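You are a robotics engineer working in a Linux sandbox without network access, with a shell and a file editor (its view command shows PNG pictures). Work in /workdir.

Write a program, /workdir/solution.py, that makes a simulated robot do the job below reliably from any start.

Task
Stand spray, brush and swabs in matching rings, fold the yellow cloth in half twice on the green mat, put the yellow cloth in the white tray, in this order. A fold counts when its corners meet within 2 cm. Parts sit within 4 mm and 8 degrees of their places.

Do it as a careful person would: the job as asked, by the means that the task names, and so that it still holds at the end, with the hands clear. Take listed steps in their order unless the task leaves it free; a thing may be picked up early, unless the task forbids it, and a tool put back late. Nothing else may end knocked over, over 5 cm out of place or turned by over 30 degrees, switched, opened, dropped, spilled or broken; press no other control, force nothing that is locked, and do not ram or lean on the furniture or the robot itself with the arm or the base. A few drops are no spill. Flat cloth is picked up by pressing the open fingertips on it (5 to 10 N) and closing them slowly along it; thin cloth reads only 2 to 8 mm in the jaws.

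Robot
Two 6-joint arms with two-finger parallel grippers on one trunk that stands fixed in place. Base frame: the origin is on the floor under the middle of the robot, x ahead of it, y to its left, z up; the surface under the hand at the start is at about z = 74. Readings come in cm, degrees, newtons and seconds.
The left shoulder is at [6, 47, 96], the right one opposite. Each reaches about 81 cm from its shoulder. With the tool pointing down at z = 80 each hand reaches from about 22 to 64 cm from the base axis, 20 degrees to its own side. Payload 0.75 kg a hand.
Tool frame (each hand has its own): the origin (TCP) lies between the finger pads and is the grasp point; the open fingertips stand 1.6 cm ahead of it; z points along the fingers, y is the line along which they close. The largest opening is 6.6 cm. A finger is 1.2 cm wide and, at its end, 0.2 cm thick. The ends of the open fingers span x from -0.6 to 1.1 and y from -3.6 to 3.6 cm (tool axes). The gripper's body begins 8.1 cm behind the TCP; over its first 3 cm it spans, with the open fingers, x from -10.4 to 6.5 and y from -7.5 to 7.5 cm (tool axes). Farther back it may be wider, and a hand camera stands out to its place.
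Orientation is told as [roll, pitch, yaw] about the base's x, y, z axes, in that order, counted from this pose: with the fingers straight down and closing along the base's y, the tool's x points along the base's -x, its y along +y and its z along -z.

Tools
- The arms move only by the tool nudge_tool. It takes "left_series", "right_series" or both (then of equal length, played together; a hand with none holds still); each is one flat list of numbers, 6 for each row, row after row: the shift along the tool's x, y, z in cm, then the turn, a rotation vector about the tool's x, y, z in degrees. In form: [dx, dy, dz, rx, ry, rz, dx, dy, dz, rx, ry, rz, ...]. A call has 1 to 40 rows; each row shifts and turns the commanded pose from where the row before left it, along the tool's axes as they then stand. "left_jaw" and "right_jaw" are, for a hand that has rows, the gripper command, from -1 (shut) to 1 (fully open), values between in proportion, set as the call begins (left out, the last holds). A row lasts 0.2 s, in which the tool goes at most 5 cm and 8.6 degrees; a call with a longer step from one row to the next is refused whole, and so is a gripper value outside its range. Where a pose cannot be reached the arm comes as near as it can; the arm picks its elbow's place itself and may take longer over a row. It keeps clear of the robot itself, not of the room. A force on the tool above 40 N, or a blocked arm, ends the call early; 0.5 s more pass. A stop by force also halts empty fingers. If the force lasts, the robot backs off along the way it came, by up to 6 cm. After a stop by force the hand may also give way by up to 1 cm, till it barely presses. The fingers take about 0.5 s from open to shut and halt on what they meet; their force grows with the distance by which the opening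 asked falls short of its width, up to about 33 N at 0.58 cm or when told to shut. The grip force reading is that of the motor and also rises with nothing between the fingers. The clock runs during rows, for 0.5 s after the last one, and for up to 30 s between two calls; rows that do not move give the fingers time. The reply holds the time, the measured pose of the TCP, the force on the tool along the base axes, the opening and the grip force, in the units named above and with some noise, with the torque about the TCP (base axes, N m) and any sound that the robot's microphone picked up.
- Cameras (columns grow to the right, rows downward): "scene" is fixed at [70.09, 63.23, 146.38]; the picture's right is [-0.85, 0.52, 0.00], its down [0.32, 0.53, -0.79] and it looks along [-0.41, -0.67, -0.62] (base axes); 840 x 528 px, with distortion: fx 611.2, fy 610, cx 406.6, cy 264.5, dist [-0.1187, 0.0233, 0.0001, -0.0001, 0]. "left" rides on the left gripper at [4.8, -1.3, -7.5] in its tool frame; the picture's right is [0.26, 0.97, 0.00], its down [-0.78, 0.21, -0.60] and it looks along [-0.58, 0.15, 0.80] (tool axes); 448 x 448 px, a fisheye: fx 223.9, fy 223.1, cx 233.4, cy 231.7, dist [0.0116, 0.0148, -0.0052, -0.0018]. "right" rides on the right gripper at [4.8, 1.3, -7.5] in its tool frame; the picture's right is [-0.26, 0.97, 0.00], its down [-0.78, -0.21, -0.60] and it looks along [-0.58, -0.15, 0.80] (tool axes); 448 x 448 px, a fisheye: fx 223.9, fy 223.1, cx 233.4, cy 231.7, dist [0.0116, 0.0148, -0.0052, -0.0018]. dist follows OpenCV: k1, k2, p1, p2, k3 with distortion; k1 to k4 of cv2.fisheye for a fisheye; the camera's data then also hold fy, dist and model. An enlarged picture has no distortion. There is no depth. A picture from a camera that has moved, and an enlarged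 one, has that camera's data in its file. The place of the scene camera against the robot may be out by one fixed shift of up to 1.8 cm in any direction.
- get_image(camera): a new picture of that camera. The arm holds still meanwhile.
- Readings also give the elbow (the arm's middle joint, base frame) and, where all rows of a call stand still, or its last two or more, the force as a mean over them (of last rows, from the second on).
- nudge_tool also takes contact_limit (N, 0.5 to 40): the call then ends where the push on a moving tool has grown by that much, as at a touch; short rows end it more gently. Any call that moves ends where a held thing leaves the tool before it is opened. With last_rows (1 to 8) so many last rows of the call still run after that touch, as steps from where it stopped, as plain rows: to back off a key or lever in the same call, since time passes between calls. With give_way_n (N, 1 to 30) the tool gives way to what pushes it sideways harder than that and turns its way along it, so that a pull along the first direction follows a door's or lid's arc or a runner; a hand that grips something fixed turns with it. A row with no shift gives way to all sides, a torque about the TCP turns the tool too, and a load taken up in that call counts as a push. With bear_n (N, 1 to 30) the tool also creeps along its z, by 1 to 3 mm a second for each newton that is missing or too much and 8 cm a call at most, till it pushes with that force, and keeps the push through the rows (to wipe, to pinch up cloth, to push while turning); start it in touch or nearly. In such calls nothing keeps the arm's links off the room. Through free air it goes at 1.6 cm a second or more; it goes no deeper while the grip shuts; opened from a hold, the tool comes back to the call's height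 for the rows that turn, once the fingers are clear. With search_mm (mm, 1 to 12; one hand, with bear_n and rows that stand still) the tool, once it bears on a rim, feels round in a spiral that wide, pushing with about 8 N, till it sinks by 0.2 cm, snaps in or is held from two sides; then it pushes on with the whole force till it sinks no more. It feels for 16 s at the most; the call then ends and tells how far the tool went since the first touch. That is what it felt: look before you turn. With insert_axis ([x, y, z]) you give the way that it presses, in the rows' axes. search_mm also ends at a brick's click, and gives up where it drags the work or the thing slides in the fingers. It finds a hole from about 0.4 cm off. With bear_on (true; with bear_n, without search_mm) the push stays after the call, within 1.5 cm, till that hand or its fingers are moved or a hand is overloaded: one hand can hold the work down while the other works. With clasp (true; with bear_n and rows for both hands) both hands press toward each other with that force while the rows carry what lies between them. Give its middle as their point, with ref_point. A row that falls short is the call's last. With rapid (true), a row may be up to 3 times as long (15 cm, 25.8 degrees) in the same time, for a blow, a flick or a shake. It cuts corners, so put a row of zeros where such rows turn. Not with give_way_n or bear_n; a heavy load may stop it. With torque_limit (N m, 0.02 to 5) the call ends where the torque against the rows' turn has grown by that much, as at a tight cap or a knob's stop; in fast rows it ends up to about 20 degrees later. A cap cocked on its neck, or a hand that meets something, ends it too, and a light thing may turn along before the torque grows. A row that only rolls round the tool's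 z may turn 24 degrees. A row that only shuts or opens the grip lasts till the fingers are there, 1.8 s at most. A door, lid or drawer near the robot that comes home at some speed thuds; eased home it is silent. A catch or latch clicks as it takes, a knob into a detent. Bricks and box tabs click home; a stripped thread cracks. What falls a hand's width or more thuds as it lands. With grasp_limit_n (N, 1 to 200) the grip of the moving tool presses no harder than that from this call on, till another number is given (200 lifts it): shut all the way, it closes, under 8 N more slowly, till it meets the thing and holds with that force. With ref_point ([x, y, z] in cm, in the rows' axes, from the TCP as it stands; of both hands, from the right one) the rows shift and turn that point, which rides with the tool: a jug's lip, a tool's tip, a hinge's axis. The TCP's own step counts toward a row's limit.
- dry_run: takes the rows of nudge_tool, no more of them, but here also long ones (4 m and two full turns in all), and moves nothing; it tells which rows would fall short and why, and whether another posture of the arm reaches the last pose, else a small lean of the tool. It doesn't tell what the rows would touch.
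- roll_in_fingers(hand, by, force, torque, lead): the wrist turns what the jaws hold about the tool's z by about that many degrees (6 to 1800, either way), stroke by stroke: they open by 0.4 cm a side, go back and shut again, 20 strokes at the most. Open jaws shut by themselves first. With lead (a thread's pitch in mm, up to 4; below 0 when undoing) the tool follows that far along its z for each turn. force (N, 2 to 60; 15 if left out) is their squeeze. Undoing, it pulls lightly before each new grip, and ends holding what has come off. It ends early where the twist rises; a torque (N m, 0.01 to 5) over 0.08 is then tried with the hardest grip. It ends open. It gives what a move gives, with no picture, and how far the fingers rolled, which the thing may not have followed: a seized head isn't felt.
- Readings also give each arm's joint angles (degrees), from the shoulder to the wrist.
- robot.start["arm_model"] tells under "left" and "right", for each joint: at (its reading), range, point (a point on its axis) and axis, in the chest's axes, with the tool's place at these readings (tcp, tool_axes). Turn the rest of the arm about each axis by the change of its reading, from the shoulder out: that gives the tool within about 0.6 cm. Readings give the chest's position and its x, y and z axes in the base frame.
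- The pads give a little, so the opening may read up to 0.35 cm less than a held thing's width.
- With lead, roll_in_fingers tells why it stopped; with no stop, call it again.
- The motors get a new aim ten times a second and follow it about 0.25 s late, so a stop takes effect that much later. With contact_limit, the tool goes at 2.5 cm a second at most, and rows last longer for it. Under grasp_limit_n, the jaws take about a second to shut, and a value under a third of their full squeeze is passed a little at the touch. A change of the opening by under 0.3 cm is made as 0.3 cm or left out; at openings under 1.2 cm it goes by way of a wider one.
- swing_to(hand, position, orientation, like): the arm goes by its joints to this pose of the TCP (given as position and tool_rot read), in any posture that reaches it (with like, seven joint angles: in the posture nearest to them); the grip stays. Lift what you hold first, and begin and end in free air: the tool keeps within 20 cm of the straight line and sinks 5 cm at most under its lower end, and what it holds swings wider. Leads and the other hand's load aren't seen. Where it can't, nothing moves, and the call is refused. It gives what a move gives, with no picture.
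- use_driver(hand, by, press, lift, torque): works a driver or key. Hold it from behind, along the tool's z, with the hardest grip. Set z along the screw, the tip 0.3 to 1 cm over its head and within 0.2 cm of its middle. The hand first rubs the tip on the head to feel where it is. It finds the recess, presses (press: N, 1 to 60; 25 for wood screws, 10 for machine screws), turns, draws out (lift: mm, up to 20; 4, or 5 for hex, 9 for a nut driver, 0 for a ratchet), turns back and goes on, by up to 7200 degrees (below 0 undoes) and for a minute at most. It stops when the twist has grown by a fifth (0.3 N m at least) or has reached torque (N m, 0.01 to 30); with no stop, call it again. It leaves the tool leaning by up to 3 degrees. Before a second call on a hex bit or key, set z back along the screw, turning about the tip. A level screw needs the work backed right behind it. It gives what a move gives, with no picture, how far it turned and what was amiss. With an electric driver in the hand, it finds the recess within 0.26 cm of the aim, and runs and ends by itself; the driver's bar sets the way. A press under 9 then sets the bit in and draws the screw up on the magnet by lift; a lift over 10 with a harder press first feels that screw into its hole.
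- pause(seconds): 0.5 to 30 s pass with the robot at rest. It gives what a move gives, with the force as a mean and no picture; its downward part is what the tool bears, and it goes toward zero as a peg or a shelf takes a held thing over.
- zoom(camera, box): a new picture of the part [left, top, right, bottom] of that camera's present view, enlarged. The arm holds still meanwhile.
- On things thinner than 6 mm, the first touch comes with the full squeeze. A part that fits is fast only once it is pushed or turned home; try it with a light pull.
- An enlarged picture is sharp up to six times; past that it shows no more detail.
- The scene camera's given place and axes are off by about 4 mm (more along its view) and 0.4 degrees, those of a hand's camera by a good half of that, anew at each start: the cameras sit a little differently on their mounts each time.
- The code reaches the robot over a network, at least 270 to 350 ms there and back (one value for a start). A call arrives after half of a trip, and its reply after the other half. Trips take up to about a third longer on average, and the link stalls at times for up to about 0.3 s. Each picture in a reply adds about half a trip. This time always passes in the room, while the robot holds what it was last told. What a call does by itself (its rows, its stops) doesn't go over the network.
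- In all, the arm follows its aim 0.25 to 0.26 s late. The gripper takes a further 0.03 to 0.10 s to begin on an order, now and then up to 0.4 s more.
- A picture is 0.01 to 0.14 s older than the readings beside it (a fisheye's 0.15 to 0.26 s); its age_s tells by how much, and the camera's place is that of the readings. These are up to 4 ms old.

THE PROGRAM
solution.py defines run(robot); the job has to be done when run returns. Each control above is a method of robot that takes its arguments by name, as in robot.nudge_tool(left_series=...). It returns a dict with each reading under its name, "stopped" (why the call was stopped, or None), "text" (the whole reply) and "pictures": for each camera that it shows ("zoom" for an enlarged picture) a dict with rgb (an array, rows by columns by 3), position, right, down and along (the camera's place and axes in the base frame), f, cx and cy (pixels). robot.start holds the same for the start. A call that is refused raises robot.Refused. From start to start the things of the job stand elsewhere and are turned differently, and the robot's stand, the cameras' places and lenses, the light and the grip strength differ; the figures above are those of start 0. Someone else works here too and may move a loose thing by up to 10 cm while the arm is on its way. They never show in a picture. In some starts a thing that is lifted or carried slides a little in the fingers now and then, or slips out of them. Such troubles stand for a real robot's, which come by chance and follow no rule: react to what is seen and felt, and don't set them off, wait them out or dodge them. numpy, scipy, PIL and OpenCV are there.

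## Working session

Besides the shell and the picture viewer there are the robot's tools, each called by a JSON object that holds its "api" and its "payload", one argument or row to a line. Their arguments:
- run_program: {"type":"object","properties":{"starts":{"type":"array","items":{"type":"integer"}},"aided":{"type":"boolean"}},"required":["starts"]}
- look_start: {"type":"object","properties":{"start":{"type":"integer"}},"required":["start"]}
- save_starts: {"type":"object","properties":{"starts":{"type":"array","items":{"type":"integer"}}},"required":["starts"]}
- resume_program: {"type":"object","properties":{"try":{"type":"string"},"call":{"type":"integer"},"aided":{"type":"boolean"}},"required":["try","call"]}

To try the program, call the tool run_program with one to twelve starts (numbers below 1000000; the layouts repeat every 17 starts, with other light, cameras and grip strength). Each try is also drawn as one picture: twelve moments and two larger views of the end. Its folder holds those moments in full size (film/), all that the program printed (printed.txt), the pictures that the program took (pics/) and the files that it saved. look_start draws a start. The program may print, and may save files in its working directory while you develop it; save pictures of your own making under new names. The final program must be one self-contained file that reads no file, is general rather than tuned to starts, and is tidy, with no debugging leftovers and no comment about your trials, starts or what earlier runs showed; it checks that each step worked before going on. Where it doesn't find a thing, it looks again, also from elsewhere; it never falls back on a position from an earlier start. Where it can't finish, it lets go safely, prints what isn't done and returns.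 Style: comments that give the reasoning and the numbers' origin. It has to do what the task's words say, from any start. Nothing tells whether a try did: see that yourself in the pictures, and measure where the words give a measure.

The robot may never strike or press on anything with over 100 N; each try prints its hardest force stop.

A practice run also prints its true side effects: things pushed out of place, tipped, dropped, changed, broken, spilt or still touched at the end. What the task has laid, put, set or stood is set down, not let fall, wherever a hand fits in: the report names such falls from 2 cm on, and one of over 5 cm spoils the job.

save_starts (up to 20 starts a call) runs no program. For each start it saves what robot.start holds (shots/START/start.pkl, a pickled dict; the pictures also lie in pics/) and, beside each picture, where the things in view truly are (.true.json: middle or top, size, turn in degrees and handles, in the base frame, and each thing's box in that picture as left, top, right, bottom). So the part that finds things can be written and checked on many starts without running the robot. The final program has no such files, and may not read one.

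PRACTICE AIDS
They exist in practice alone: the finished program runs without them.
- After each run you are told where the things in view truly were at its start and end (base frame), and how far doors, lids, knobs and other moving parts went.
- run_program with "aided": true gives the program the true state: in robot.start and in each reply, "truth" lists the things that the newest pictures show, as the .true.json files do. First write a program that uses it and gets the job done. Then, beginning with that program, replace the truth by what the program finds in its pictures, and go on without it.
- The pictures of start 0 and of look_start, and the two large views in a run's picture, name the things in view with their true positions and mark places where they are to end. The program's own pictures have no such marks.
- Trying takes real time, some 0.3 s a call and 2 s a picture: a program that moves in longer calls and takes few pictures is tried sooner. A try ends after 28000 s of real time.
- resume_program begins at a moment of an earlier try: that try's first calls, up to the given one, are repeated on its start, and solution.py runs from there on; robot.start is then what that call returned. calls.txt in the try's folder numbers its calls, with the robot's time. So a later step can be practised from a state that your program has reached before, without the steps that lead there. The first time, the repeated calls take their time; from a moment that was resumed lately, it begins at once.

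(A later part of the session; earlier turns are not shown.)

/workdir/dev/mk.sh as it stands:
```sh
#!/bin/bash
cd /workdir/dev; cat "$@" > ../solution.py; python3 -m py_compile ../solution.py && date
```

```bash
cd /workdir/src; cat mk.sh; cat a_base.py dbg.py b_rig.py
```

```text
#!/bin/bash
cd /workdir/src; cat a_base.py dbg.py "$@" > ../solution.py; python3 -m py_compile ../solution.py && date
import copy

import cv2
import numpy as np
from scipy.spatial import cKDTree
from scipy.spatial.transform import Rotation

# Lengths are in cm and angles in degrees throughout. A pose is a pair (point, 3 x 3 axes).
UP = np.array([0.0, 0.0, 1.0])
FINGERS_DOWN = np.diag([-1.0, 1.0, -1.0])   # the tool's axes at roll = pitch = yaw = 0
TABLE = 74.0                                # the world's heights are counted from the table top
MAT_TOP, MAT_SIZE = TABLE + 0.2, 41.6       # measured on the mat


class Trouble(Exception):
    """A step could not be finished; the message says which."""


# ---------------------------------------------------------------- geometry

def unit(v):
    return v / (np.linalg.norm(v, axis=-1, keepdims=True) + 1e-12)


def length(v):
    return np.linalg.norm(v, axis=-1)


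def turn(vector):
    return Rotation.from_rotvec(vector, degrees=True).as_matrix()


def turn_vector(matrix):
    return Rotation.from_matrix(matrix).as_rotvec(degrees=True)


def turn_between(a, b):
    """The shortest turn that takes direction a to direction b."""
    return turn(unit(np.cross(a, b)) * np.degrees(np.arccos(np.clip(unit(a) @ unit(b), -1, 1))))


def across(axis, toward):
    """The direction square to an axis that lies nearest to another direction."""
    return unit(toward - (toward @ axis) * axis)


def heading(angle):
    return np.array([np.cos(np.radians(angle)), np.sin(np.radians(angle)), 0.0])


def bearing(v):
    return np.degrees(np.arctan2(v[1], v[0]))


def wrap(angle):
    return (angle + 180) % 360 - 180


def at_height(point, z):
    return np.array([point[0], point[1], z], float)


def tool_axes(yaw, lean=0.0, toward=None):
    """Fingers down, turned by yaw, their tips then leant toward a bearing (the yaw if none is given)."""
    toward = yaw if toward is None else toward
    return turn(heading(toward - 90) * lean) @ turn(UP * yaw) @ FINGERS_DOWN


def blend(a, b, share):
    """The pose that lies a share of the way from pose a to pose b."""
    return a[0] + share * (b[0] - a[0]), turn(share * turn_vector(b[1] @ a[1].T)) @ a[1]


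# ---------------------------------------------------------------- cameras

class View:
    """A picture with its camera model. `blocked` marks pixels that show the camera's own hand."""

    def __init__(self, picture):
        self.rgb = picture["rgb"]
        self.eye = np.array(picture["position"], float)
        axes = np.array([picture["right"], picture["down"], picture["along"]], float).T
        self.axes = Rotation.from_matrix(axes).as_matrix()
        self.f = np.array([picture["f"], picture.get("fy", picture["f"])], float)
        self.centre = np.array([picture["cx"], picture["cy"]], float)
        self.fisheye = picture.get("model") == "fisheye"
        self.dist = np.array(picture.get("dist", [0.0] * 5), float)
        self.size = np.array(self.rgb.shape[1::-1])
        self.blocked = np.zeros(self.rgb.shape[:2], np.uint8)
        self.smooth = cv2.GaussianBlur(self.rgb.astype(np.float32), (0, 0), 0.7)

    def moved(self, shift, rotation, about):
        view = copy.copy(self)
        view.eye = about + rotation @ (self.eye - about) + shift
        view.axes = rotation @ self.axes
        return view

    def _stretch(self, r):
        """The lens model's radial factor (OpenCV's; the tangential terms are under 0.1 px)."""
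        k, r2 = self.dist, r * r
        if self.fisheye:
            return 1 + r2 * (k[0] + r2 * (k[1] + r2 * (k[2] + r2 * k[3])))
        return 1 + r2 * (k[0] + r2 * k[1])

    def project(self, points):
        local = (np.asarray(points) - self.eye) @ self.axes
        side = length(local[..., :2]) + 1e-9
        angle = np.arctan2(side, local[..., 2])
        # Angles far outside the field of view are capped, where the lens polynomial would fold back.
        r = np.minimum(angle, 1.6) if self.fisheye else np.tan(np.minimum(angle, 1.0))
        return local[..., :2] * (r * self._stretch(r) / side)[..., None] * self.f + self.centre

    def rays(self, pixels):
        xy = (np.asarray(pixels, float) - self.centre) / self.f
        r = seen = length(xy) + 1e-9
        for _ in range(8):
            r = seen / self._stretch(r)
        angle = r if self.fisheye else np.arctan(r)
        local = np.concatenate([xy * (np.sin(angle) / seen)[..., None], np.cos(angle)[..., None]], -1)
        return local @ self.axes.T

    def on_level(self, pixels, z):
        rays = self.rays(pixels)
        return self.eye + rays * ((z - self.eye[2]) / np.minimum(rays[..., 2], -1e-3))[..., None]

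    def sample(self, image, pixels):
        """Bilinear samples of an image, of this picture's size, at pixels of any shape."""
        flat = np.asarray(pixels, np.float32).reshape(-1, 2)
        # remap wants a map of under 32767 pixels a side, so the list is folded into rows.
        rows = np.resize(flat, (len(flat) // 256 + 1, 256, 2)) if len(flat) else np.zeros((1, 256, 2), np.float32)
        values = cv2.remap(np.asarray(image, np.float32), rows[..., 0], rows[..., 1], cv2.INTER_LINEAR)
        return values.reshape(rows.shape[0] * 256, -1)[:len(flat)].reshape(pixels.shape[:-1] + image.shape[2:])

    def shows(self, points):
        pixels = self.project(points)
        inside = ((pixels > 3) & (pixels < self.size - 4)).all(-1)
        column, row = np.moveaxis(np.clip(pixels, 0, self.size - 1).astype(int), -1, 0)
        return inside & (self.blocked[row, column] == 0)

    def block(self, points, margin=0):
        """Mark the convex hull of some points as hidden, on a copy of the mask."""
        hull = cv2.convexHull(np.clip(self.project(points), -3000, 3000).astype(np.int32))
        self.blocked = cv2.fillConvexPoly(self.blocked.copy(), hull, 1)
        if margin:
            cv2.polylines(self.blocked, [hull], True, 1, 2 * int(margin))

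    def colours(self, points):
        """The colours seen at some points, with the grain smoothed."""
        return self.sample(self.smooth, self.project(points))


def hsv(rgb):
    values = cv2.cvtColor(np.asarray(rgb, np.float32).reshape(-1, 1, 3) / 255, cv2.COLOR_RGB2HSV)
    return np.moveaxis(values.reshape(rgb.shape), -1, 0)


def is_green(rgb):
    """The mat has hue 137 to 162 and saturation 0.3 to 0.45; the table's saturation is under 0.18."""
    hue, saturation, value = hsv(rgb)
    return (hue > 115) & (hue < 180) & (saturation > 0.22) & (value > 0.22)


def is_yellow(rgb):
    """The cloth has hue 42 to 61 and saturation 0.45 to 0.76; wood lies under hue 38."""
    hue, saturation, value = hsv(rgb)
    return (hue > 38) & (hue < 75) & (saturation > 0.3) & (value > 0.4)


import os as _os, re as _re, pickle as _pickle
from PIL import Image as _Image
np.set_printoptions(precision=2, suppress=True, linewidth=200)
_m = _re.findall(r'start(\d+)', _os.getcwd())
START = int(_m[0]) if _m else -1
VAR = START // 17
class _Log:
    def __init__(s): s.f = open('out.txt', 'w') if _m else None; s.calls = []; s.n = 0; s.pics = []; s.truth = {}; s.clock = 0; s.ims = []
    def wrap(s, robot):
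        log = s
        class W:
            def __getattr__(w, k):
                a = getattr(robot, k)
                if k in ('start', 'Refused'): return a
                def f(**kw):
                    r = a(**kw); log.n += 1; log.clock = r.get('clock', log.clock); log.see(r); return r
                return f
        s.see(robot.start); return W()
    def see(s, r):
        for t in r.get('truth') or []: s.truth[t['name'] + ('_top' if 'top' in t else '')] = t
    def call(s, rig, aims, reply, options):
        s.calls.append(dict(n=s.n, opt=dict(options), stopped=reply['stopped'], clock=reply['clock'], **{h.name: dict(aim=h.aim, read=h.read, joints=reply[h.name + '_joint angles'], slack=h.slack, moved=h in aims, gap=h.opening, F=reply[h.name + '_wrist_force']) for h in rig.hands}))
        extra = [l for l in reply['text'].split('\n') if l and not _re.match('(clock|left_|right_|chest|left joints|right joints|truth)', l)]
        if extra or reply['stopped']: P('   text:', reply['stopped'], extra)
    def picture(s, rig, hand, view):
        s.pics.append(dict(n=s.n, cam=hand.name if hand else 'scene', off=(hand.shift, hand.rotation, hand.read[0]) if hand else rig.scene_error, pose=hand.pose if hand else None, gap=hand.opening if hand else None))
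    drawing = False
    def edges(s, view, points, seen, good, first):
        if first: s.e = []
        s.e.append((view, points, seen, good))
    def draw(s, H):
        s.cov = np.linalg.inv(H)
        if not s.drawing: return
        last = s.e[-len(s.e) // 7:]
        for view in {id(e[0]): e[0] for e in last}.values():
            U = np.concatenate([view.project(e[1]) for e in last if e[0] is view]); S = np.concatenate([e[2] for e in last if e[0] is view]); G = np.concatenate([e[3] for e in last if e[0] is view])
            if not S.any(): continue
            a = np.maximum(U[S].min(0) - 15, 0).astype(int); b = np.minimum(U[S].max(0) + 15, view.size).astype(int); z = 300 / max(b - a)
            m = cv2.resize(view.rgb[a[1]:b[1], a[0]:b[0]], None, fx=z, fy=z, interpolation=cv2.INTER_CUBIC)
            for u, sn, g in zip(U, S, G): cv2.circle(m, tuple(((u - a + .5) * z).astype(int).tolist()), 1, (0, 255, 0) if g else (255, 0, 255) if sn else (255, 255, 0), -1)
            s.k = getattr(s, 'k', 0) + 1; cv2.putText(m, str(s.n), (2, 12), 0, .45, (255, 255, 0)); s.image(m, '%03d' % s.k)
    def save(s):
        _pickle.dump(dict(calls=s.calls, pics=s.pics), open('log.pkl', 'wb'))
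    def image(s, m, tag=''):
        if _m: _Image.fromarray(m).save(f'dbg_{s.n:03d}_{tag}.png')
        else: s.ims.append(m)
LOG = _Log()
def P(*a): print(f'#{LOG.n} t={LOG.clock:.0f}', *a, file=LOG.f, flush=True)
def SHOW(tag, *hands):
    for h in hands:
        p, R = h.pose; P(tag, h.name[0], p, Rotation.from_matrix(R @ FINGERS_DOWN).as_euler('xyz', degrees=True).round(1), 'gap', h.opening, 'lag', h.aim[0] - h.read[0], 'F', LOG.calls[-1][h.name]['F'])
def TRUE(name):
    t = LOG.truth.get(name); return None if t is None else (t.get('own_corners') or (t.get('centre'), t.get('tilt')))

def SHOWMISS(poses):
    P('  miss', *[x for h, p in poses.items() for x in (h.name[0], p[0] - h.pose[0], turn_vector(p[1] @ h.pose[1].T).round(1))])
# ---------------------------------------------------------------- the robot

FULL_OPENING = 6.6
TIP = 1.6            # the fingertips stand this far ahead of the TCP
# Friction lets each joint rest anywhere within so many degrees of its aim (measured with small steps).
DEAD_BAND = np.array([0.14, 1.05, 0.42, 0.12, 0.23, 0.12])
SAG = 0.033          # degrees that the shoulder hangs lower for each further cm of reach (measured)


def finger_corners(opening, side):
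    """Corners of one finger in the tool frame: a wedge that widens from its tip to 5.2 by 2.7 cm."""
    levels = ((TIP, 0.6, 0.0, 0.3), (-3.5, 2.7, 0.0, 2.7), (-8.1, 2.3, 0.0, 2.7))
    return np.array([[x, side * (opening / 2 + y), z]
                     for z, half, *faces in levels for x in (-half, half) for y in faces])


class Hand:
    """One hand: its readings, its arm's geometry, and how far it truly lies from where it is read.

    The true pose differs from the read one by a shift and a turn about the TCP that change only slowly
    with the posture, so they are kept from one look of the hand's camera to the next.
    """

    def __init__(self, name, start):
        self.name = name
        self.side = 1 if name == "left" else -1
        model = start["arm_model"][name]
        chain = np.array([model["point"][k] for k in (1, 3, 5)] + [model["tcp"]], float)
        self.shoulder = start["chest position"] + chain[0] @ start["chest axes"]
        self.upper_arm, self.forearm, self.wrist_to_tcp = length(np.diff(chain, axis=0))
        self.shift, self.rotation = np.zeros(3), np.eye(3)
        self.slack = np.zeros(6)   # where each joint's aim lies in its dead band
        self.note(start)
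        self.anchor()

    def note(self, reply):
        angles = Rotation.from_euler("xyz", reply[self.name + "_tool_rot"], degrees=True)
        self.read = np.array(reply[self.name + "_position"], float), angles.as_matrix() @ FINGERS_DOWN
        self.opening = reply[self.name + "_finger_gap"]

    @property
    def pose(self):
        return self.read[0] + self.shift, self.rotation @ self.read[1]

    def as_read(self, pose):
        return pose[0] - self.shift, self.rotation.T @ pose[1]

    def correct(self, shift, rotation):
        self.shift, self.rotation = self.shift + shift, rotation @ self.rotation

    def elbow_and_wrist(self, read):
        wrist = read[0] - self.wrist_to_tcp * read[1][:, 2]
        span = wrist - self.shoulder
        along = (length(span) + (self.upper_arm ** 2 - self.forearm ** 2) / length(span)) / 2
        rise = np.sqrt(max(self.upper_arm ** 2 - along ** 2, 4.0))
        return self.shoulder + along * unit(span) + rise * across(unit(span), UP), wrist

    def reaches(self, pose):
        """Within reach with 1.2 cm to spare, and with the wrist bent: a straight one spins the forearm."""
        read = self.as_read(pose)
        elbow, wrist = self.elbow_and_wrist(read)
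        return (length(wrist - self.shoulder) < self.upper_arm + self.forearm - 1.2
                and unit(wrist - elbow) @ read[1][:, 2] < np.cos(np.radians(20)))

    def jacobian(self, read):
        """How the tool shifts and turns for one degree of each of the six joints."""
        elbow, wrist = self.elbow_and_wrist(read)
        hinge, forearm, tool = unit(np.cross(UP, wrist - self.shoulder)), unit(wrist - elbow), read[1][:, 2]
        axes = np.array([UP, hinge, hinge, forearm, unit(np.cross(forearm, tool)), tool])
        pivots = np.array([self.shoulder, self.shoulder, elbow, wrist, wrist, wrist])
        return np.c_[np.radians(np.cross(axes, read[0] - pivots)), axes].T

    def joint_steps(self, start, end):
        """The joints' steps between two near poses (damped, for a stretched arm)."""
        jacobian = self.jacobian(end)
        step = np.r_[end[0] - start[0], turn_vector(end[1] @ start[1].T)]
        return np.linalg.solve(jacobian.T @ jacobian + 1e-4 * np.eye(6), jacobian.T @ step)

    def aim_for(self, read):
        """The command under which the arm, with its present slack, rests at a pose."""
        lag = self.slack.copy()
        lag[1] -= SAG * (length((read[0] - self.shoulder)[:2]) - 30)
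        step = self.jacobian(read) @ lag
        return read[0] + step[:3], turn(step[3:]) @ read[1]

    def lead(self, start, end):
        """The command for a short step: each joint that has to move is aimed across its dead band first."""
        # The factor lets a step of a tenth of the band ask for all of it, yet ignores the readings' noise.
        self.slack = np.clip(self.slack + 20 * self.joint_steps(start, end), -DEAD_BAND, DEAD_BAND)
        return self.aim_for(end)

    def anchor(self):
        """Count further steps from where the hand has got to."""
        self.aim = self.aim_for(self.read)


def steps_between(starts, ends, step, angle):
    """Several hands' moves, cut into as many equal steps as the longest needs."""
    count = max(max(length(b[0] - a[0]) / step, length(turn_vector(b[1] @ a[1].T)) / angle, 1)
                for a, b in zip(starts, ends))
    count = int(np.ceil(count))
    return [[blend(a, b, (k + 1) / count) for a, b in zip(starts, ends)] for k in range(count)]


class Rig:
    """The robot's controls, in true poses."""

    def __init__(self, robot):
        self.robot = robot
        self.left, self.right = self.hands = Hand("left", robot.start), Hand("right", robot.start)
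        self.scene_error = np.zeros(3), np.eye(3)

    def play(self, hands, stages, jaws=None, hold=0, **options):
        """Lead the commanded poses through stages (one pose a hand). Returns why it was stopped, or None."""
        rows = []
        for stage in stages:
            for aims in steps_between([hand.aim for hand in hands], stage, 4.9, 8.4):   # the limits of a row
                rows.append([np.r_[(aim[0] - hand.aim[0]) @ hand.aim[1], turn_vector(hand.aim[1].T @ aim[1])]
                             for hand, aim in zip(hands, aims)])
                for hand, aim in zip(hands, aims):
                    hand.aim = aim
        rows = np.array(rows + [np.zeros((len(hands), 6))] * hold).round(4)
        for hand, opening in (jaws or {}).items():
            options[hand.name + "_jaw"] = float(np.clip(2 * opening / FULL_OPENING - 1, -1, 1))
        for first in range(0, len(rows), 40):
            series = {hand.name + "_series": rows[first:first + 40, k].ravel().tolist() for k, hand in enumerate(hands)}
            reply = self.robot.nudge_tool(**series, **options)
            for hand in self.hands:
                hand.note(reply)
            LOG.call(self, hands, reply, options)  # dbg
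            if reply["stopped"]:
                for hand in hands:
                    # A stop makes the measured pose the commanded one.
                    hand.aim, hand.slack = hand.read, np.zeros(6)
                break
        return reply["stopped"]

    def move(self, paths, step=3.0, pressing=False, **options):
        """Take hands through lists of true poses, `step` cm to a row of 0.2 s.

        With `pressing`, what a hand falls short is kept as a push, and the next move takes it back first.
        """
        hands = list(paths)
        last, stages = [hand.read for hand in hands], []
        for poses in zip(*paths.values()):
            for reads in steps_between(last, [hand.as_read(pose) for hand, pose in zip(hands, poses)], step, 6.5):
                stages.append([hand.lead(a, b) for hand, a, b in zip(hands, last, reads)])
                last = reads
        stopped = self.play(hands, stages, **options)
        if not (pressing or stopped):
            for hand in hands:
                hand.anchor()
        return stopped

    def stay(self, hands, rows, **options):
        return self.play(hands, [[hand.aim for hand in hands]], hold=rows - 1, **options)

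    def settle(self, poses, within=0.15, tries=2):
        """Work off what is left between the hands and their poses."""
        for _ in range(tries):
            off = {hand: [pose] for hand, pose in poses.items() if length(pose[0] - hand.pose[0]) > within}
            SHOWMISS(poses)  # dbg
            if off:
                self.move(off, step=1.0, hold=1)

    def look(self, hand=None, box=None):
        """A picture from a hand's camera or the scene camera, whole or enlarged, in its true place."""
        camera = hand.name if hand else "scene"
        if box is None:
            view = View(self.robot.get_image(camera=camera)["pictures"][camera])
        else:
            view = View(self.robot.zoom(camera=camera, box=box)["pictures"]["zoom"])
        LOG.picture(self, hand, view)  # dbg
        if hand is None:
            return view.moved(*self.scene_error, view.eye)
        view = view.moved(hand.shift, hand.rotation, hand.read[0])
        point, axes = hand.pose
        for side in (1, -1):
            corners = finger_corners(hand.opening, side)
            # Points along all chords, since a fisheye bends the finger's edges.
            chords = corners[:, None, None] + np.linspace(0, 1, 5)[:, None] * (corners - corners[:, None])[:, :, None]
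            chords = chords.reshape(-1, 3)
            view.block(point + chords[chords[:, 2] > -6] @ axes.T, margin=0.02 * view.f[0])
        if view.fisheye:
            pixels = np.dstack(np.meshgrid(*map(np.arange, view.size)))
            # The lens shows 61 degrees to each side, and the gripper's body fills what looks backward.
            rays = view.rays(pixels)
            view.blocked |= (rays @ view.axes[:, 2] < np.cos(np.radians(61))) | (rays @ axes[:, 2] < 0.1)
        return view

    def enlarge(self, hand, whole, points, margin):
        """An enlarged picture of some points, with a margin in cm; `whole` is the camera's present view."""
        pixels = whole.project(points)
        middle = (pixels.min(0) + pixels.max(0)) / 2
        half = np.ptp(pixels, axis=0) / 2 + margin * whole.f / length(np.mean(points, 0) - whole.eye)
        half = whole.size * np.clip((half / whole.size).max(), 1 / 12, 1 / 3)   # sharp up to six times
        middle = np.clip(middle, half, whole.size - half)
        return self.look(hand, [int(x) for x in np.r_[middle - half, middle + half]])
```

```bash
cd /workdir/src; cat c_mat.py d_solids.py
```

```text
# ---------------------------------------------------------------- the mat as a landmark

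def green_border(view):
    """The border of the green area to a fraction of a pixel: pixels, outward normals and the colours beyond."""
    green = is_green(cv2.GaussianBlur(view.rgb, (0, 0), 1.0)).astype(np.uint8)
    green = cv2.morphologyEx(green, cv2.MORPH_OPEN, np.ones((3, 3), np.uint8))
    contours = [c[:, 0] for c in cv2.findContours(green, cv2.RETR_LIST, cv2.CHAIN_APPROX_NONE)[0] if len(c) > 30]
    if not contours:
        return np.zeros((0, 2)), np.zeros((0, 2)), np.zeros((0, 3))
    pixels = np.concatenate(contours)[::2].astype(float)
    soft = cv2.GaussianBlur(green.astype(np.float32), (0, 0), 2)
    normals = -unit(view.sample(np.dstack([cv2.Sobel(soft, -1, 1, 0), cv2.Sobel(soft, -1, 0, 1)]), pixels))
    steps = np.linspace(-2.5, 3.5, 13)
    profile = view.sample(view.smooth, pixels[:, None] + steps[:, None] * normals[:, None])
    inside, beyond = profile[:, :2].mean(1), profile[:, -2:].mean(1)
    # The edge lies where green minus red has fallen half way: the area under its normalised profile.
    chroma = profile[..., 1] - profile[..., 0]
    high, low = chroma[:, :2].mean(1), chroma[:, -2:].mean(1)
    share = np.clip((chroma - low[:, None]) / np.maximum(high - low, 1)[:, None], 0, 1)
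    offset = steps[0] + (share[:, 1:] + share[:, :-1]).sum(1) * (steps[1] - steps[0]) / 2
    # A dark neighbour is a finger or an arm in front of the mat, not its edge.
    keep = (beyond.max(1) > 0.7 * inside.max(1)) & (high - low > 0.55 * high)
    keep &= ((pixels > 5) & (pixels < view.size - 6)).all(1)
    return (pixels + offset[:, None] * normals)[keep], normals[keep], beyond[keep]


def level_border(view, toward_cloth, z):
    """The mat's border with the cloth, or with the table, laid on a level: points and normals."""
    pixels, normals, beyond = green_border(view)
    if not len(pixels):
        return np.zeros((0, 3)), np.zeros((0, 3))
    keep = is_yellow(beyond) if toward_cloth else hsv(beyond)[1] < 0.25
    pixels, normals = pixels[keep], normals[keep]
    points = view.on_level(pixels, z)
    along = view.on_level(pixels + normals[:, ::-1] * [-1, 1], z) - points
    return points, unit(np.cross(UP, along))


class Mat:
    def __init__(self, middle, yaw):
        self.middle, self.yaw = at_height(middle, MAT_TOP), yaw

    def outline(self):
        steps = np.arange(-MAT_SIZE / 2, MAT_SIZE / 2, 0.1)[:, None]
        normals = [heading(self.yaw + 90 * k) for k in range(4)]
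        points = [self.middle + n * MAT_SIZE / 2 + steps * np.cross(UP, n) for n in normals]
        return np.concatenate(points), np.repeat(normals, len(steps), 0)

    def holds(self, points, margin=0.0):
        local = (points - self.middle) @ turn(UP * self.yaw)
        return np.abs(local[..., :2]).max(-1) < MAT_SIZE / 2 + margin


def find_mat(view):
    """The square of the mat's size on which most of the green border lies, or None."""
    points, normals = level_border(view, False, MAT_TOP)
    near = length(points[:, :2]) < 110   # no farther than the arms could work
    points, normals = points[near], normals[near]
    best, most = None, 60
    for yaw in np.arange(-45, 45, 0.5):
        middle, support = np.zeros(3), []
        for axis in (heading(yaw), heading(yaw + 90)):
            facing = normals @ axis
            votes = (points @ axis - np.sign(facing) * MAT_SIZE / 2)[np.abs(facing) > 0.95]
            if len(votes) < 15:
                break
            # Opposite edges may disagree by 1 cm, as the camera's given height is off by up to 2 cm.
            apart = np.abs(votes[:, None] - votes)
            agree = votes[apart[np.argmax((apart < 1.5).sum(1))] < 1.5]
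            middle += axis * agree.mean()
            support.append(np.exp(-(apart / 0.3) ** 2).sum() ** 0.5)
        if len(support) == 2 and sum(support) > most:
            best, most = Mat(middle, yaw), sum(support)
    return best


def register(view, outlines, about, spread):
    """The shift and turn (about a point) that lay a view's green border on known outlines.

    outlines: (is it the cloth's, points, normals away from the green); spread: how far the camera may be
    off, in cm and degrees. Also returns the number of border points that fit.
    """
    pixels, normals, beyond = green_border(view)
    if len(pixels) < 30:
        return np.zeros(3), np.eye(3), 0
    rays, outward = view.rays(pixels), view.rays(pixels + normals)
    kinds = {True: is_yellow(beyond), False: hsv(beyond)[1] < 0.25}
    trees = [cKDTree(points) for _, points, _ in outlines]
    prior = np.diag(np.repeat(spread, 3) ** -2.0)
    error = np.zeros(6)
    # Each round trusts only points within so many pixels of their line: wide first, then narrow.
    for scale in (25, 15, 10, 6, 4, 2.5, 1.5, 1, 1, 1):
        rotation = turn(error[3:])
        arm = rotation @ (view.eye - about)
        eye = about + arm + error[:3]
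        slopes, misses, weights = [], [], []
        for (of_cloth, points, lines), tree in zip(outlines, trees):
            use = kinds[of_cloth] & (rays @ rotation[2] < -0.08)
            ray, beside = rays[use] @ rotation.T, outward[use] @ rotation.T
            apart, nearest = tree.query(eye + ray * ((points[0, 2] - eye[2]) / ray[:, 2])[:, None])
            sight, normal = points[nearest] - eye, lines[nearest]
            # The miss is the ray's angle to the plane through the eye and the outline's tangent.
            plane = unit(np.cross(np.cross(UP, normal), sight))
            plane *= np.sign((plane * normal).sum(1))[:, None]
            distance = length(sight)[:, None]
            miss = (plane * ray).sum(1) * view.f[0]
            slopes.append(np.c_[plane / distance,
                                np.radians(np.cross(ray, plane) + np.cross(arm, plane) / distance)] * view.f[0])
            same_side = (unit(beside - ray) * plane).sum(1) > 0.7
            close = apart < 3 * scale * distance[:, 0] / view.f[0] / np.abs(ray[:, 2]) + 0.1
            misses.append(miss)
            weights.append(same_side * close / (1 + (miss / scale) ** 2) ** 2)
        slopes, misses, weights = map(np.concatenate, (slopes, misses, weights))
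        weighted = slopes.T * weights / (2 * scale) ** 2
        error -= np.linalg.solve(weighted @ slopes + prior, weighted @ misses + prior @ error)
    return error[:3], turn(error[3:]), int((weights > 0.25).sum())


# ---------------------------------------------------------------- round things and their rings

class Item:
    """A round thing that goes into the ring of its colour. All sizes are measured on the things."""

    def __init__(self, name, colour, radius, body, crown, height, grip, slot):
        self.name, self.colour = name, colour
        self.radius, self.body = radius, body       # the coloured cylinder
        self.crown, self.height = crown, height     # radius and top of the cap, bristles or swab heads
        self.grip = grip                            # where the fingers take it, from its foot
        self.slot = slot                            # its ring's place, left of the middle ring
        self.bore, self.rim = radius + 0.075, radius + 0.405

    def outline(self, foot, axis, eye):
        """The edges of the coloured cylinder: (colour, points, outward normals)."""
        edge = limb(foot, axis, self.radius, eye)
        bevel = 0.15
        foot_seen = (eye - foot) @ axis < 0
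        span = (edge, 360 - edge) if foot_seen else (-edge, edge)
        points, normals = arc(foot + axis * bevel, axis, self.radius - bevel, eye, *span, 18)
        return [(self.colour, *flanks(foot, axis, self.radius, 0.3, self.body - 0.3, eye, 16)),
                (self.colour, points + bevel * normals, normals)]

    def ring_outline(self, foot, axis, eye):
        """The ring against the tray, and its lit top face against its shaded walls."""
        edge, top = limb(foot, axis, self.rim, eye), foot + axis * RING_HEIGHT
        bore, outward = arc(top, axis, self.bore, eye, 0, 350, 36)
        return [(self.colour, *flanks(foot, axis, self.rim, 0.3, RING_HEIGHT - 0.3, eye, 7)),
                (self.colour, *arc(foot, axis, self.rim, eye, -edge, edge, 16)),
                (self.colour, *arc(top, axis, self.rim, eye, edge, 360 - edge, 16)),
                ("white", *arc(top, axis, self.rim, eye, -edge, edge, 16)),
                ("white", bore, -outward)]

    def surface(self, foot, axis):
        return np.r_[tube(foot, axis, self.radius, 0, self.body), tube(foot, axis, self.crown, self.body, self.height)]


# The grip leaves the fingertips over the ring when the thing is home, and lies over its centre of mass.
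ITEMS = (Item("spray", "blue", 1.6, 7.8, 1.0, 11.2, 6.0, 6.6),
         Item("brush", "red", 1.1, 5.3, 0.95, 8.5, 4.6, 0.0),
         Item("swabs", "black", 1.4, 6.7, 1.25, 8.0, 5.2, -6.2))
RING_HEIGHT = 3.0
TRAY_FLOOR = TABLE + 0.4
TRAY_SIZE = np.array([26.0, 20.6])
RINGS_FROM_MIDDLE = 10.1        # along the tray, from its middle to the row of rings
WELL_FROM_MIDDLE = -2.7         # and to the middle of the 19.8 cm square well for the cloth


def limb(foot, axis, radius, eye):
    """The angle, from the side that faces the eye, at which a cylinder turns out of sight."""
    return np.degrees(np.arccos(min(radius / length(np.cross(eye - foot, axis)), 0.99)))


def spokes(axis, first, angles):
    angles = np.radians(angles)[:, None]
    return np.cos(angles) * first + np.sin(angles) * np.cross(axis, first)


def arc(middle, axis, radius, eye, start, end, count):
    """Points of a circle, with the outward normals of the planes in which the eye sees it there."""
    radial = spokes(axis, across(axis, eye - middle), np.linspace(start, end, count))
    points = middle + radius * radial
    normals = unit(np.cross(np.cross(axis, radial), points - eye))
    return points, normals * np.sign((normals * radial).sum(1))[:, None]


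def flanks(foot, axis, radius, low, high, eye, count):
    edge = limb(foot, axis, radius, eye)
    normals = np.repeat(spokes(axis, across(axis, eye - foot), [-edge, edge]), count, 0)
    return foot + radius * normals + np.tile(np.linspace(low, high, count), 2)[:, None] * axis, normals


def tube(foot, axis, radius, low, high):
    radial = spokes(axis, across(axis, np.array([0.48, 0.6, 0.64])), np.arange(0, 360, 30))
    levels = np.linspace(low, high, int((high - low) / 0.7) + 2)
    return (foot + radius * radial + levels[:, None, None] * axis).reshape(-1, 3)


# Weights on red, green and blue that make the step from a grey ground to each colour about 1, once it is
# divided by the brightness. "white" is for a lit face beside a shaded one.
TINTS = {"blue": np.array([-3.0, 0, 3.0]), "red": np.array([2.2, -2.2, 0]), "black": -np.ones(3), "white": np.ones(3)}


def brightness(colours):
    return colours.sum(-1) + 40   # the 40 keeps the grain of dark pixels down


def tint(colours, colour):
    return -np.log(brightness(colours)) if colour == "black" else colours @ TINTS[colour] / brightness(colours)


def contrast(views, outline):
    """How well an outline that may be 3 mm off parts its colour from the ground: 0 to about 1."""
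    total, count = 0.0, 10.0   # an outline that is hardly seen gets no high mark
    for view in views:
        for colour, points, normals in outline(view.eye):
            if colour != "white":
                inside, outside = view.colours(points - 0.35 * normals), view.colours(points + 0.35 * normals)
                step = tint(inside, colour) - tint(outside, colour)
                seen = view.shows(points + 0.35 * normals)
                total += np.clip(step / 0.5, -0.5, 1)[seen].sum()
                count += seen.sum()
    return total / count


def coloured(views, colour, points):
    """Which points show a colour in some view."""
    found = np.zeros(points.shape[:-1], bool)
    for view in views:
        colours = view.colours(points)
        if colour == "black":   # no hue to go by: it is what is much darker than most of the picture
            match = brightness(colours) < 0.58 * np.median(brightness(view.smooth[view.blocked == 0]))
        else:
            match = tint(colours, colour) > 0.5
        found |= match & view.shows(points)
    return found


def table_grid(middle, half, step):
    steps = np.arange(-half, half + 1e-6, step)
    return at_height(middle, TABLE) + np.stack(np.meshgrid(steps, steps, [0.0]), -1).reshape(-1, 3)


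def nearest_edges(view, colour, points, normals, reach):
    """How far along its normal each point's edge lies, whether there is one, and the picture's grain in cm."""
    pixel = length(points - view.eye).mean() / view.f[0]
    half, span = max(1.2 * pixel, reach / 8), max(reach, 2.5 * pixel)
    offsets = np.linspace(-span, span, 25)
    inside, outside = (view.colours(points[:, None] + (offsets + side * half)[:, None] * normals[:, None])
                       for side in (-1, 1))
    # From afar only a step toward the right colour counts. Close by, any sharp step does: gloss washes
    # the colour out at a cylinder's sides, and a thing in its ring has the same colour on both.
    steps = (inside - outside) @ TINTS[colour] if reach > 0.2 else 2.5 * length(inside - outside)
    steps /= brightness(inside.mean(1))[:, None]
    peak = np.argmax(steps * (1 - 0.35 * (offsets / span) ** 2), 1)
    height = steps[np.arange(len(points)), peak]
    mass = np.clip(steps - 0.6 * height[:, None], 0, None) + 1e-9
    mass *= np.abs(offsets - offsets[peak][:, None]) < 1.5 * half
    return mass @ offsets / mass.sum(1), (height > 0.1) & (peak > 0) & (peak < 24), pixel


def fit_edges(views, outline, spread, reach=1.0):
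    """Least squares fit of outline(x, view) to the edges in some views, from x = 0 give or take `spread`.

    Returns x and the share of the visible outline that then lies on an edge.
    """
    x, prior = np.zeros(len(spread)), np.diag(np.array(spread, float) ** -2)
    for limit in np.r_[np.geomspace(reach, 0.15, 5), 0.1, 0.1]:
        slopes, misses, weights, fits = [], [], [], []
        for view in views:
            varied = [outline(x + 1e-3 * step, view) for step in np.eye(len(x))]
            for part, (colour, points, normals) in enumerate(outline(x, view)):
                miss, found, pixel = nearest_edges(view, colour, points, normals, limit)
                seen = view.shows(points)
                noise = np.hypot(0.8 * pixel, 0.015)
                scale = max(limit / 4, noise)
                slopes.append(np.stack([((other[part][1] - points) * normals).sum(1) / 1e-3 for other in varied], 1))
                misses.append(miss)
                weights.append((found & seen) / (1 + (miss / scale) ** 2) ** 2 / noise ** 2)
                fits.append((found & (np.abs(miss) < 1.5 * scale))[seen])
                LOG.edges(view, points, seen, found & (np.abs(miss) < 1.5 * scale), limit == reach and part == 0 and view is views[0])  # dbg
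        slopes, misses, weights, fits = map(np.concatenate, (slopes, misses, weights, fits))
        x = x + np.linalg.solve(slopes.T * weights @ slopes + prior, slopes.T @ (weights * misses) - prior @ x)
    LOG.draw(slopes.T * weights @ slopes + prior)  # dbg
    return x, fits.sum() / max(len(fits), 20)


def fit_item(views, item, foot, axis, spread, lean, reach=1.0):
    """An item's foot and axis near a guess, and how well they fit. It leans about the place of the grip."""
    first = across(axis, np.array([0.48, 0.6, 0.64]))
    sideways = np.array([first, np.cross(axis, first)])

    def place(x):
        leant = unit(axis + np.radians(x[3:]) @ sideways)
        return foot + x[:3] + item.grip * (axis - leant), leant

    x, fit = fit_edges(views, lambda x, view: item.outline(*place(x), view.eye), [*spread, lean, lean], reach)
    return *place(x), fit


class Tray:
    """The tray, placed by the foot of its middle ring and the bearing from its well to its rings."""

    def __init__(self, foot, yaw):
        self.foot, self.yaw = foot, yaw
        self.middle = foot - heading(yaw) * RINGS_FROM_MIDDLE
        self.well = self.middle + heading(yaw) * WELL_FROM_MIDDLE

    def ring(self, item):
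        return self.foot + heading(self.yaw + 90) * item.slot

    def holds(self, points, margin=0.0):
        local = (points - self.middle) @ turn(UP * self.yaw)
        return (np.abs(local[..., :2]) < TRAY_SIZE / 2 + margin).all(-1)

    def surface(self):
        return np.concatenate([tube(self.ring(item), UP, item.rim, 2, RING_HEIGHT) for item in ITEMS])

    def outline(self, eye):
        return [part for item in ITEMS for part in item.ring_outline(self.ring(item), UP, eye)]

    def fitted(self, views, reach=0.8):
        def varied(x):
            return Tray(self.foot + x[:3], self.yaw + x[3])

        x, fit = fit_edges(views, lambda x, view: varied(x).outline(view.eye), [1.0, 1.0, 0.3, 4.0], reach)
        return varied(x), fit


def find_tray(views, grid):
    """The tray from its blue and its red ring, which nothing else matches as a pair; or None."""
    def best_rings(item):
        feet = grid + UP * (TRAY_FLOOR - TABLE)
        wall = tube(np.zeros(3), UP, (item.bore + item.rim) / 2, RING_HEIGHT, RING_HEIGHT)[:12]
        feet = feet[coloured(views, item.colour, feet + UP * 2.2)]
        feet = feet[coloured(views, item.colour, feet[:, None] + wall).mean(1) > 0.4]
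        marks = [contrast(views, lambda eye: item.ring_outline(foot, UP, eye)) for foot in feet]
        return feet[np.argsort(marks)[::-1][:25]]

    blue, red = ITEMS[:2]
    reds, blues = best_rings(red), best_rings(blue)
    trays = [Tray(r, bearing(b - r) - 90) for r in reds for b in blues if abs(length(b - r) - blue.slot) < 0.4]
    marks = [contrast(views, tray.outline) for tray in trays]
    P('tray marks', len(reds), len(blues), len(trays), np.max(marks, initial=0))  # dbg
    return trays[np.argmax(marks)] if trays and max(marks) > 0.3 else None


def find_standing(views, item, grid):
    """The best place on the grid for an upright item, and its mark."""
    feet = grid[coloured(views, item.colour, grid + UP * 1.5)]
    feet = feet[coloured(views, item.colour, feet[:, None] + np.outer([0.3, 3.0, item.body - 0.6], UP)).sum(1) >= 2]
    marks = [contrast(views, lambda eye: item.outline(foot, UP, eye)) for foot in feet]
    return (feet[np.argmax(marks)], max(marks)) if marks else (None, 0.0)


# ---------------------------------------------------------------- room for the gripper

# Lower and upper corners in the tool frame: the fingers' rail, the wrist, and the housing and the
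# camera that stand out on either side (the camera is taken on both sides of the middle).
GRIPPER_BOXES = np.array([[[-3.2, -7.7, -12.0], [3.2, 7.7, -8.1]], [[-4.0, -4.0, -24.0], [4.0, 4.0, -12.0]],
                          [[-10.8, -2.6, -14.0], [-3.0, 2.6, -8.1]], [[3.0, -2.8, -10.0], [6.5, 2.8, -6.5]]])


def clearance(pose, opening, points):
    """The least distance from the gripper to some points."""
    local = (points - pose[0]) @ pose[1]
    x, y, z = np.abs(local[:, 0]), np.abs(local[:, 1]) - opening / 2, local[:, 2]
    width = np.clip((TIP - z) / 5.1, 0, 1)   # the wedge of finger_corners
    beyond = np.c_[x - 0.6 - 2.1 * width, np.maximum(-y, y - 0.3 - 2.4 * width), np.maximum(z - TIP, -8.1 - z)]
    boxes = np.maximum(GRIPPER_BOXES[:, :1] - local, local - GRIPPER_BOXES[:, 1:])
    outside = np.concatenate([beyond[None], boxes])
    return (length(np.maximum(outside, 0)) + np.minimum(outside.max(-1), 0)).min()


def backed(pose, distance):
    return pose[0] - distance * pose[1][:, 2], pose[1]


def raised(pose, height):
    return pose[0] + UP * height, pose[1]
```

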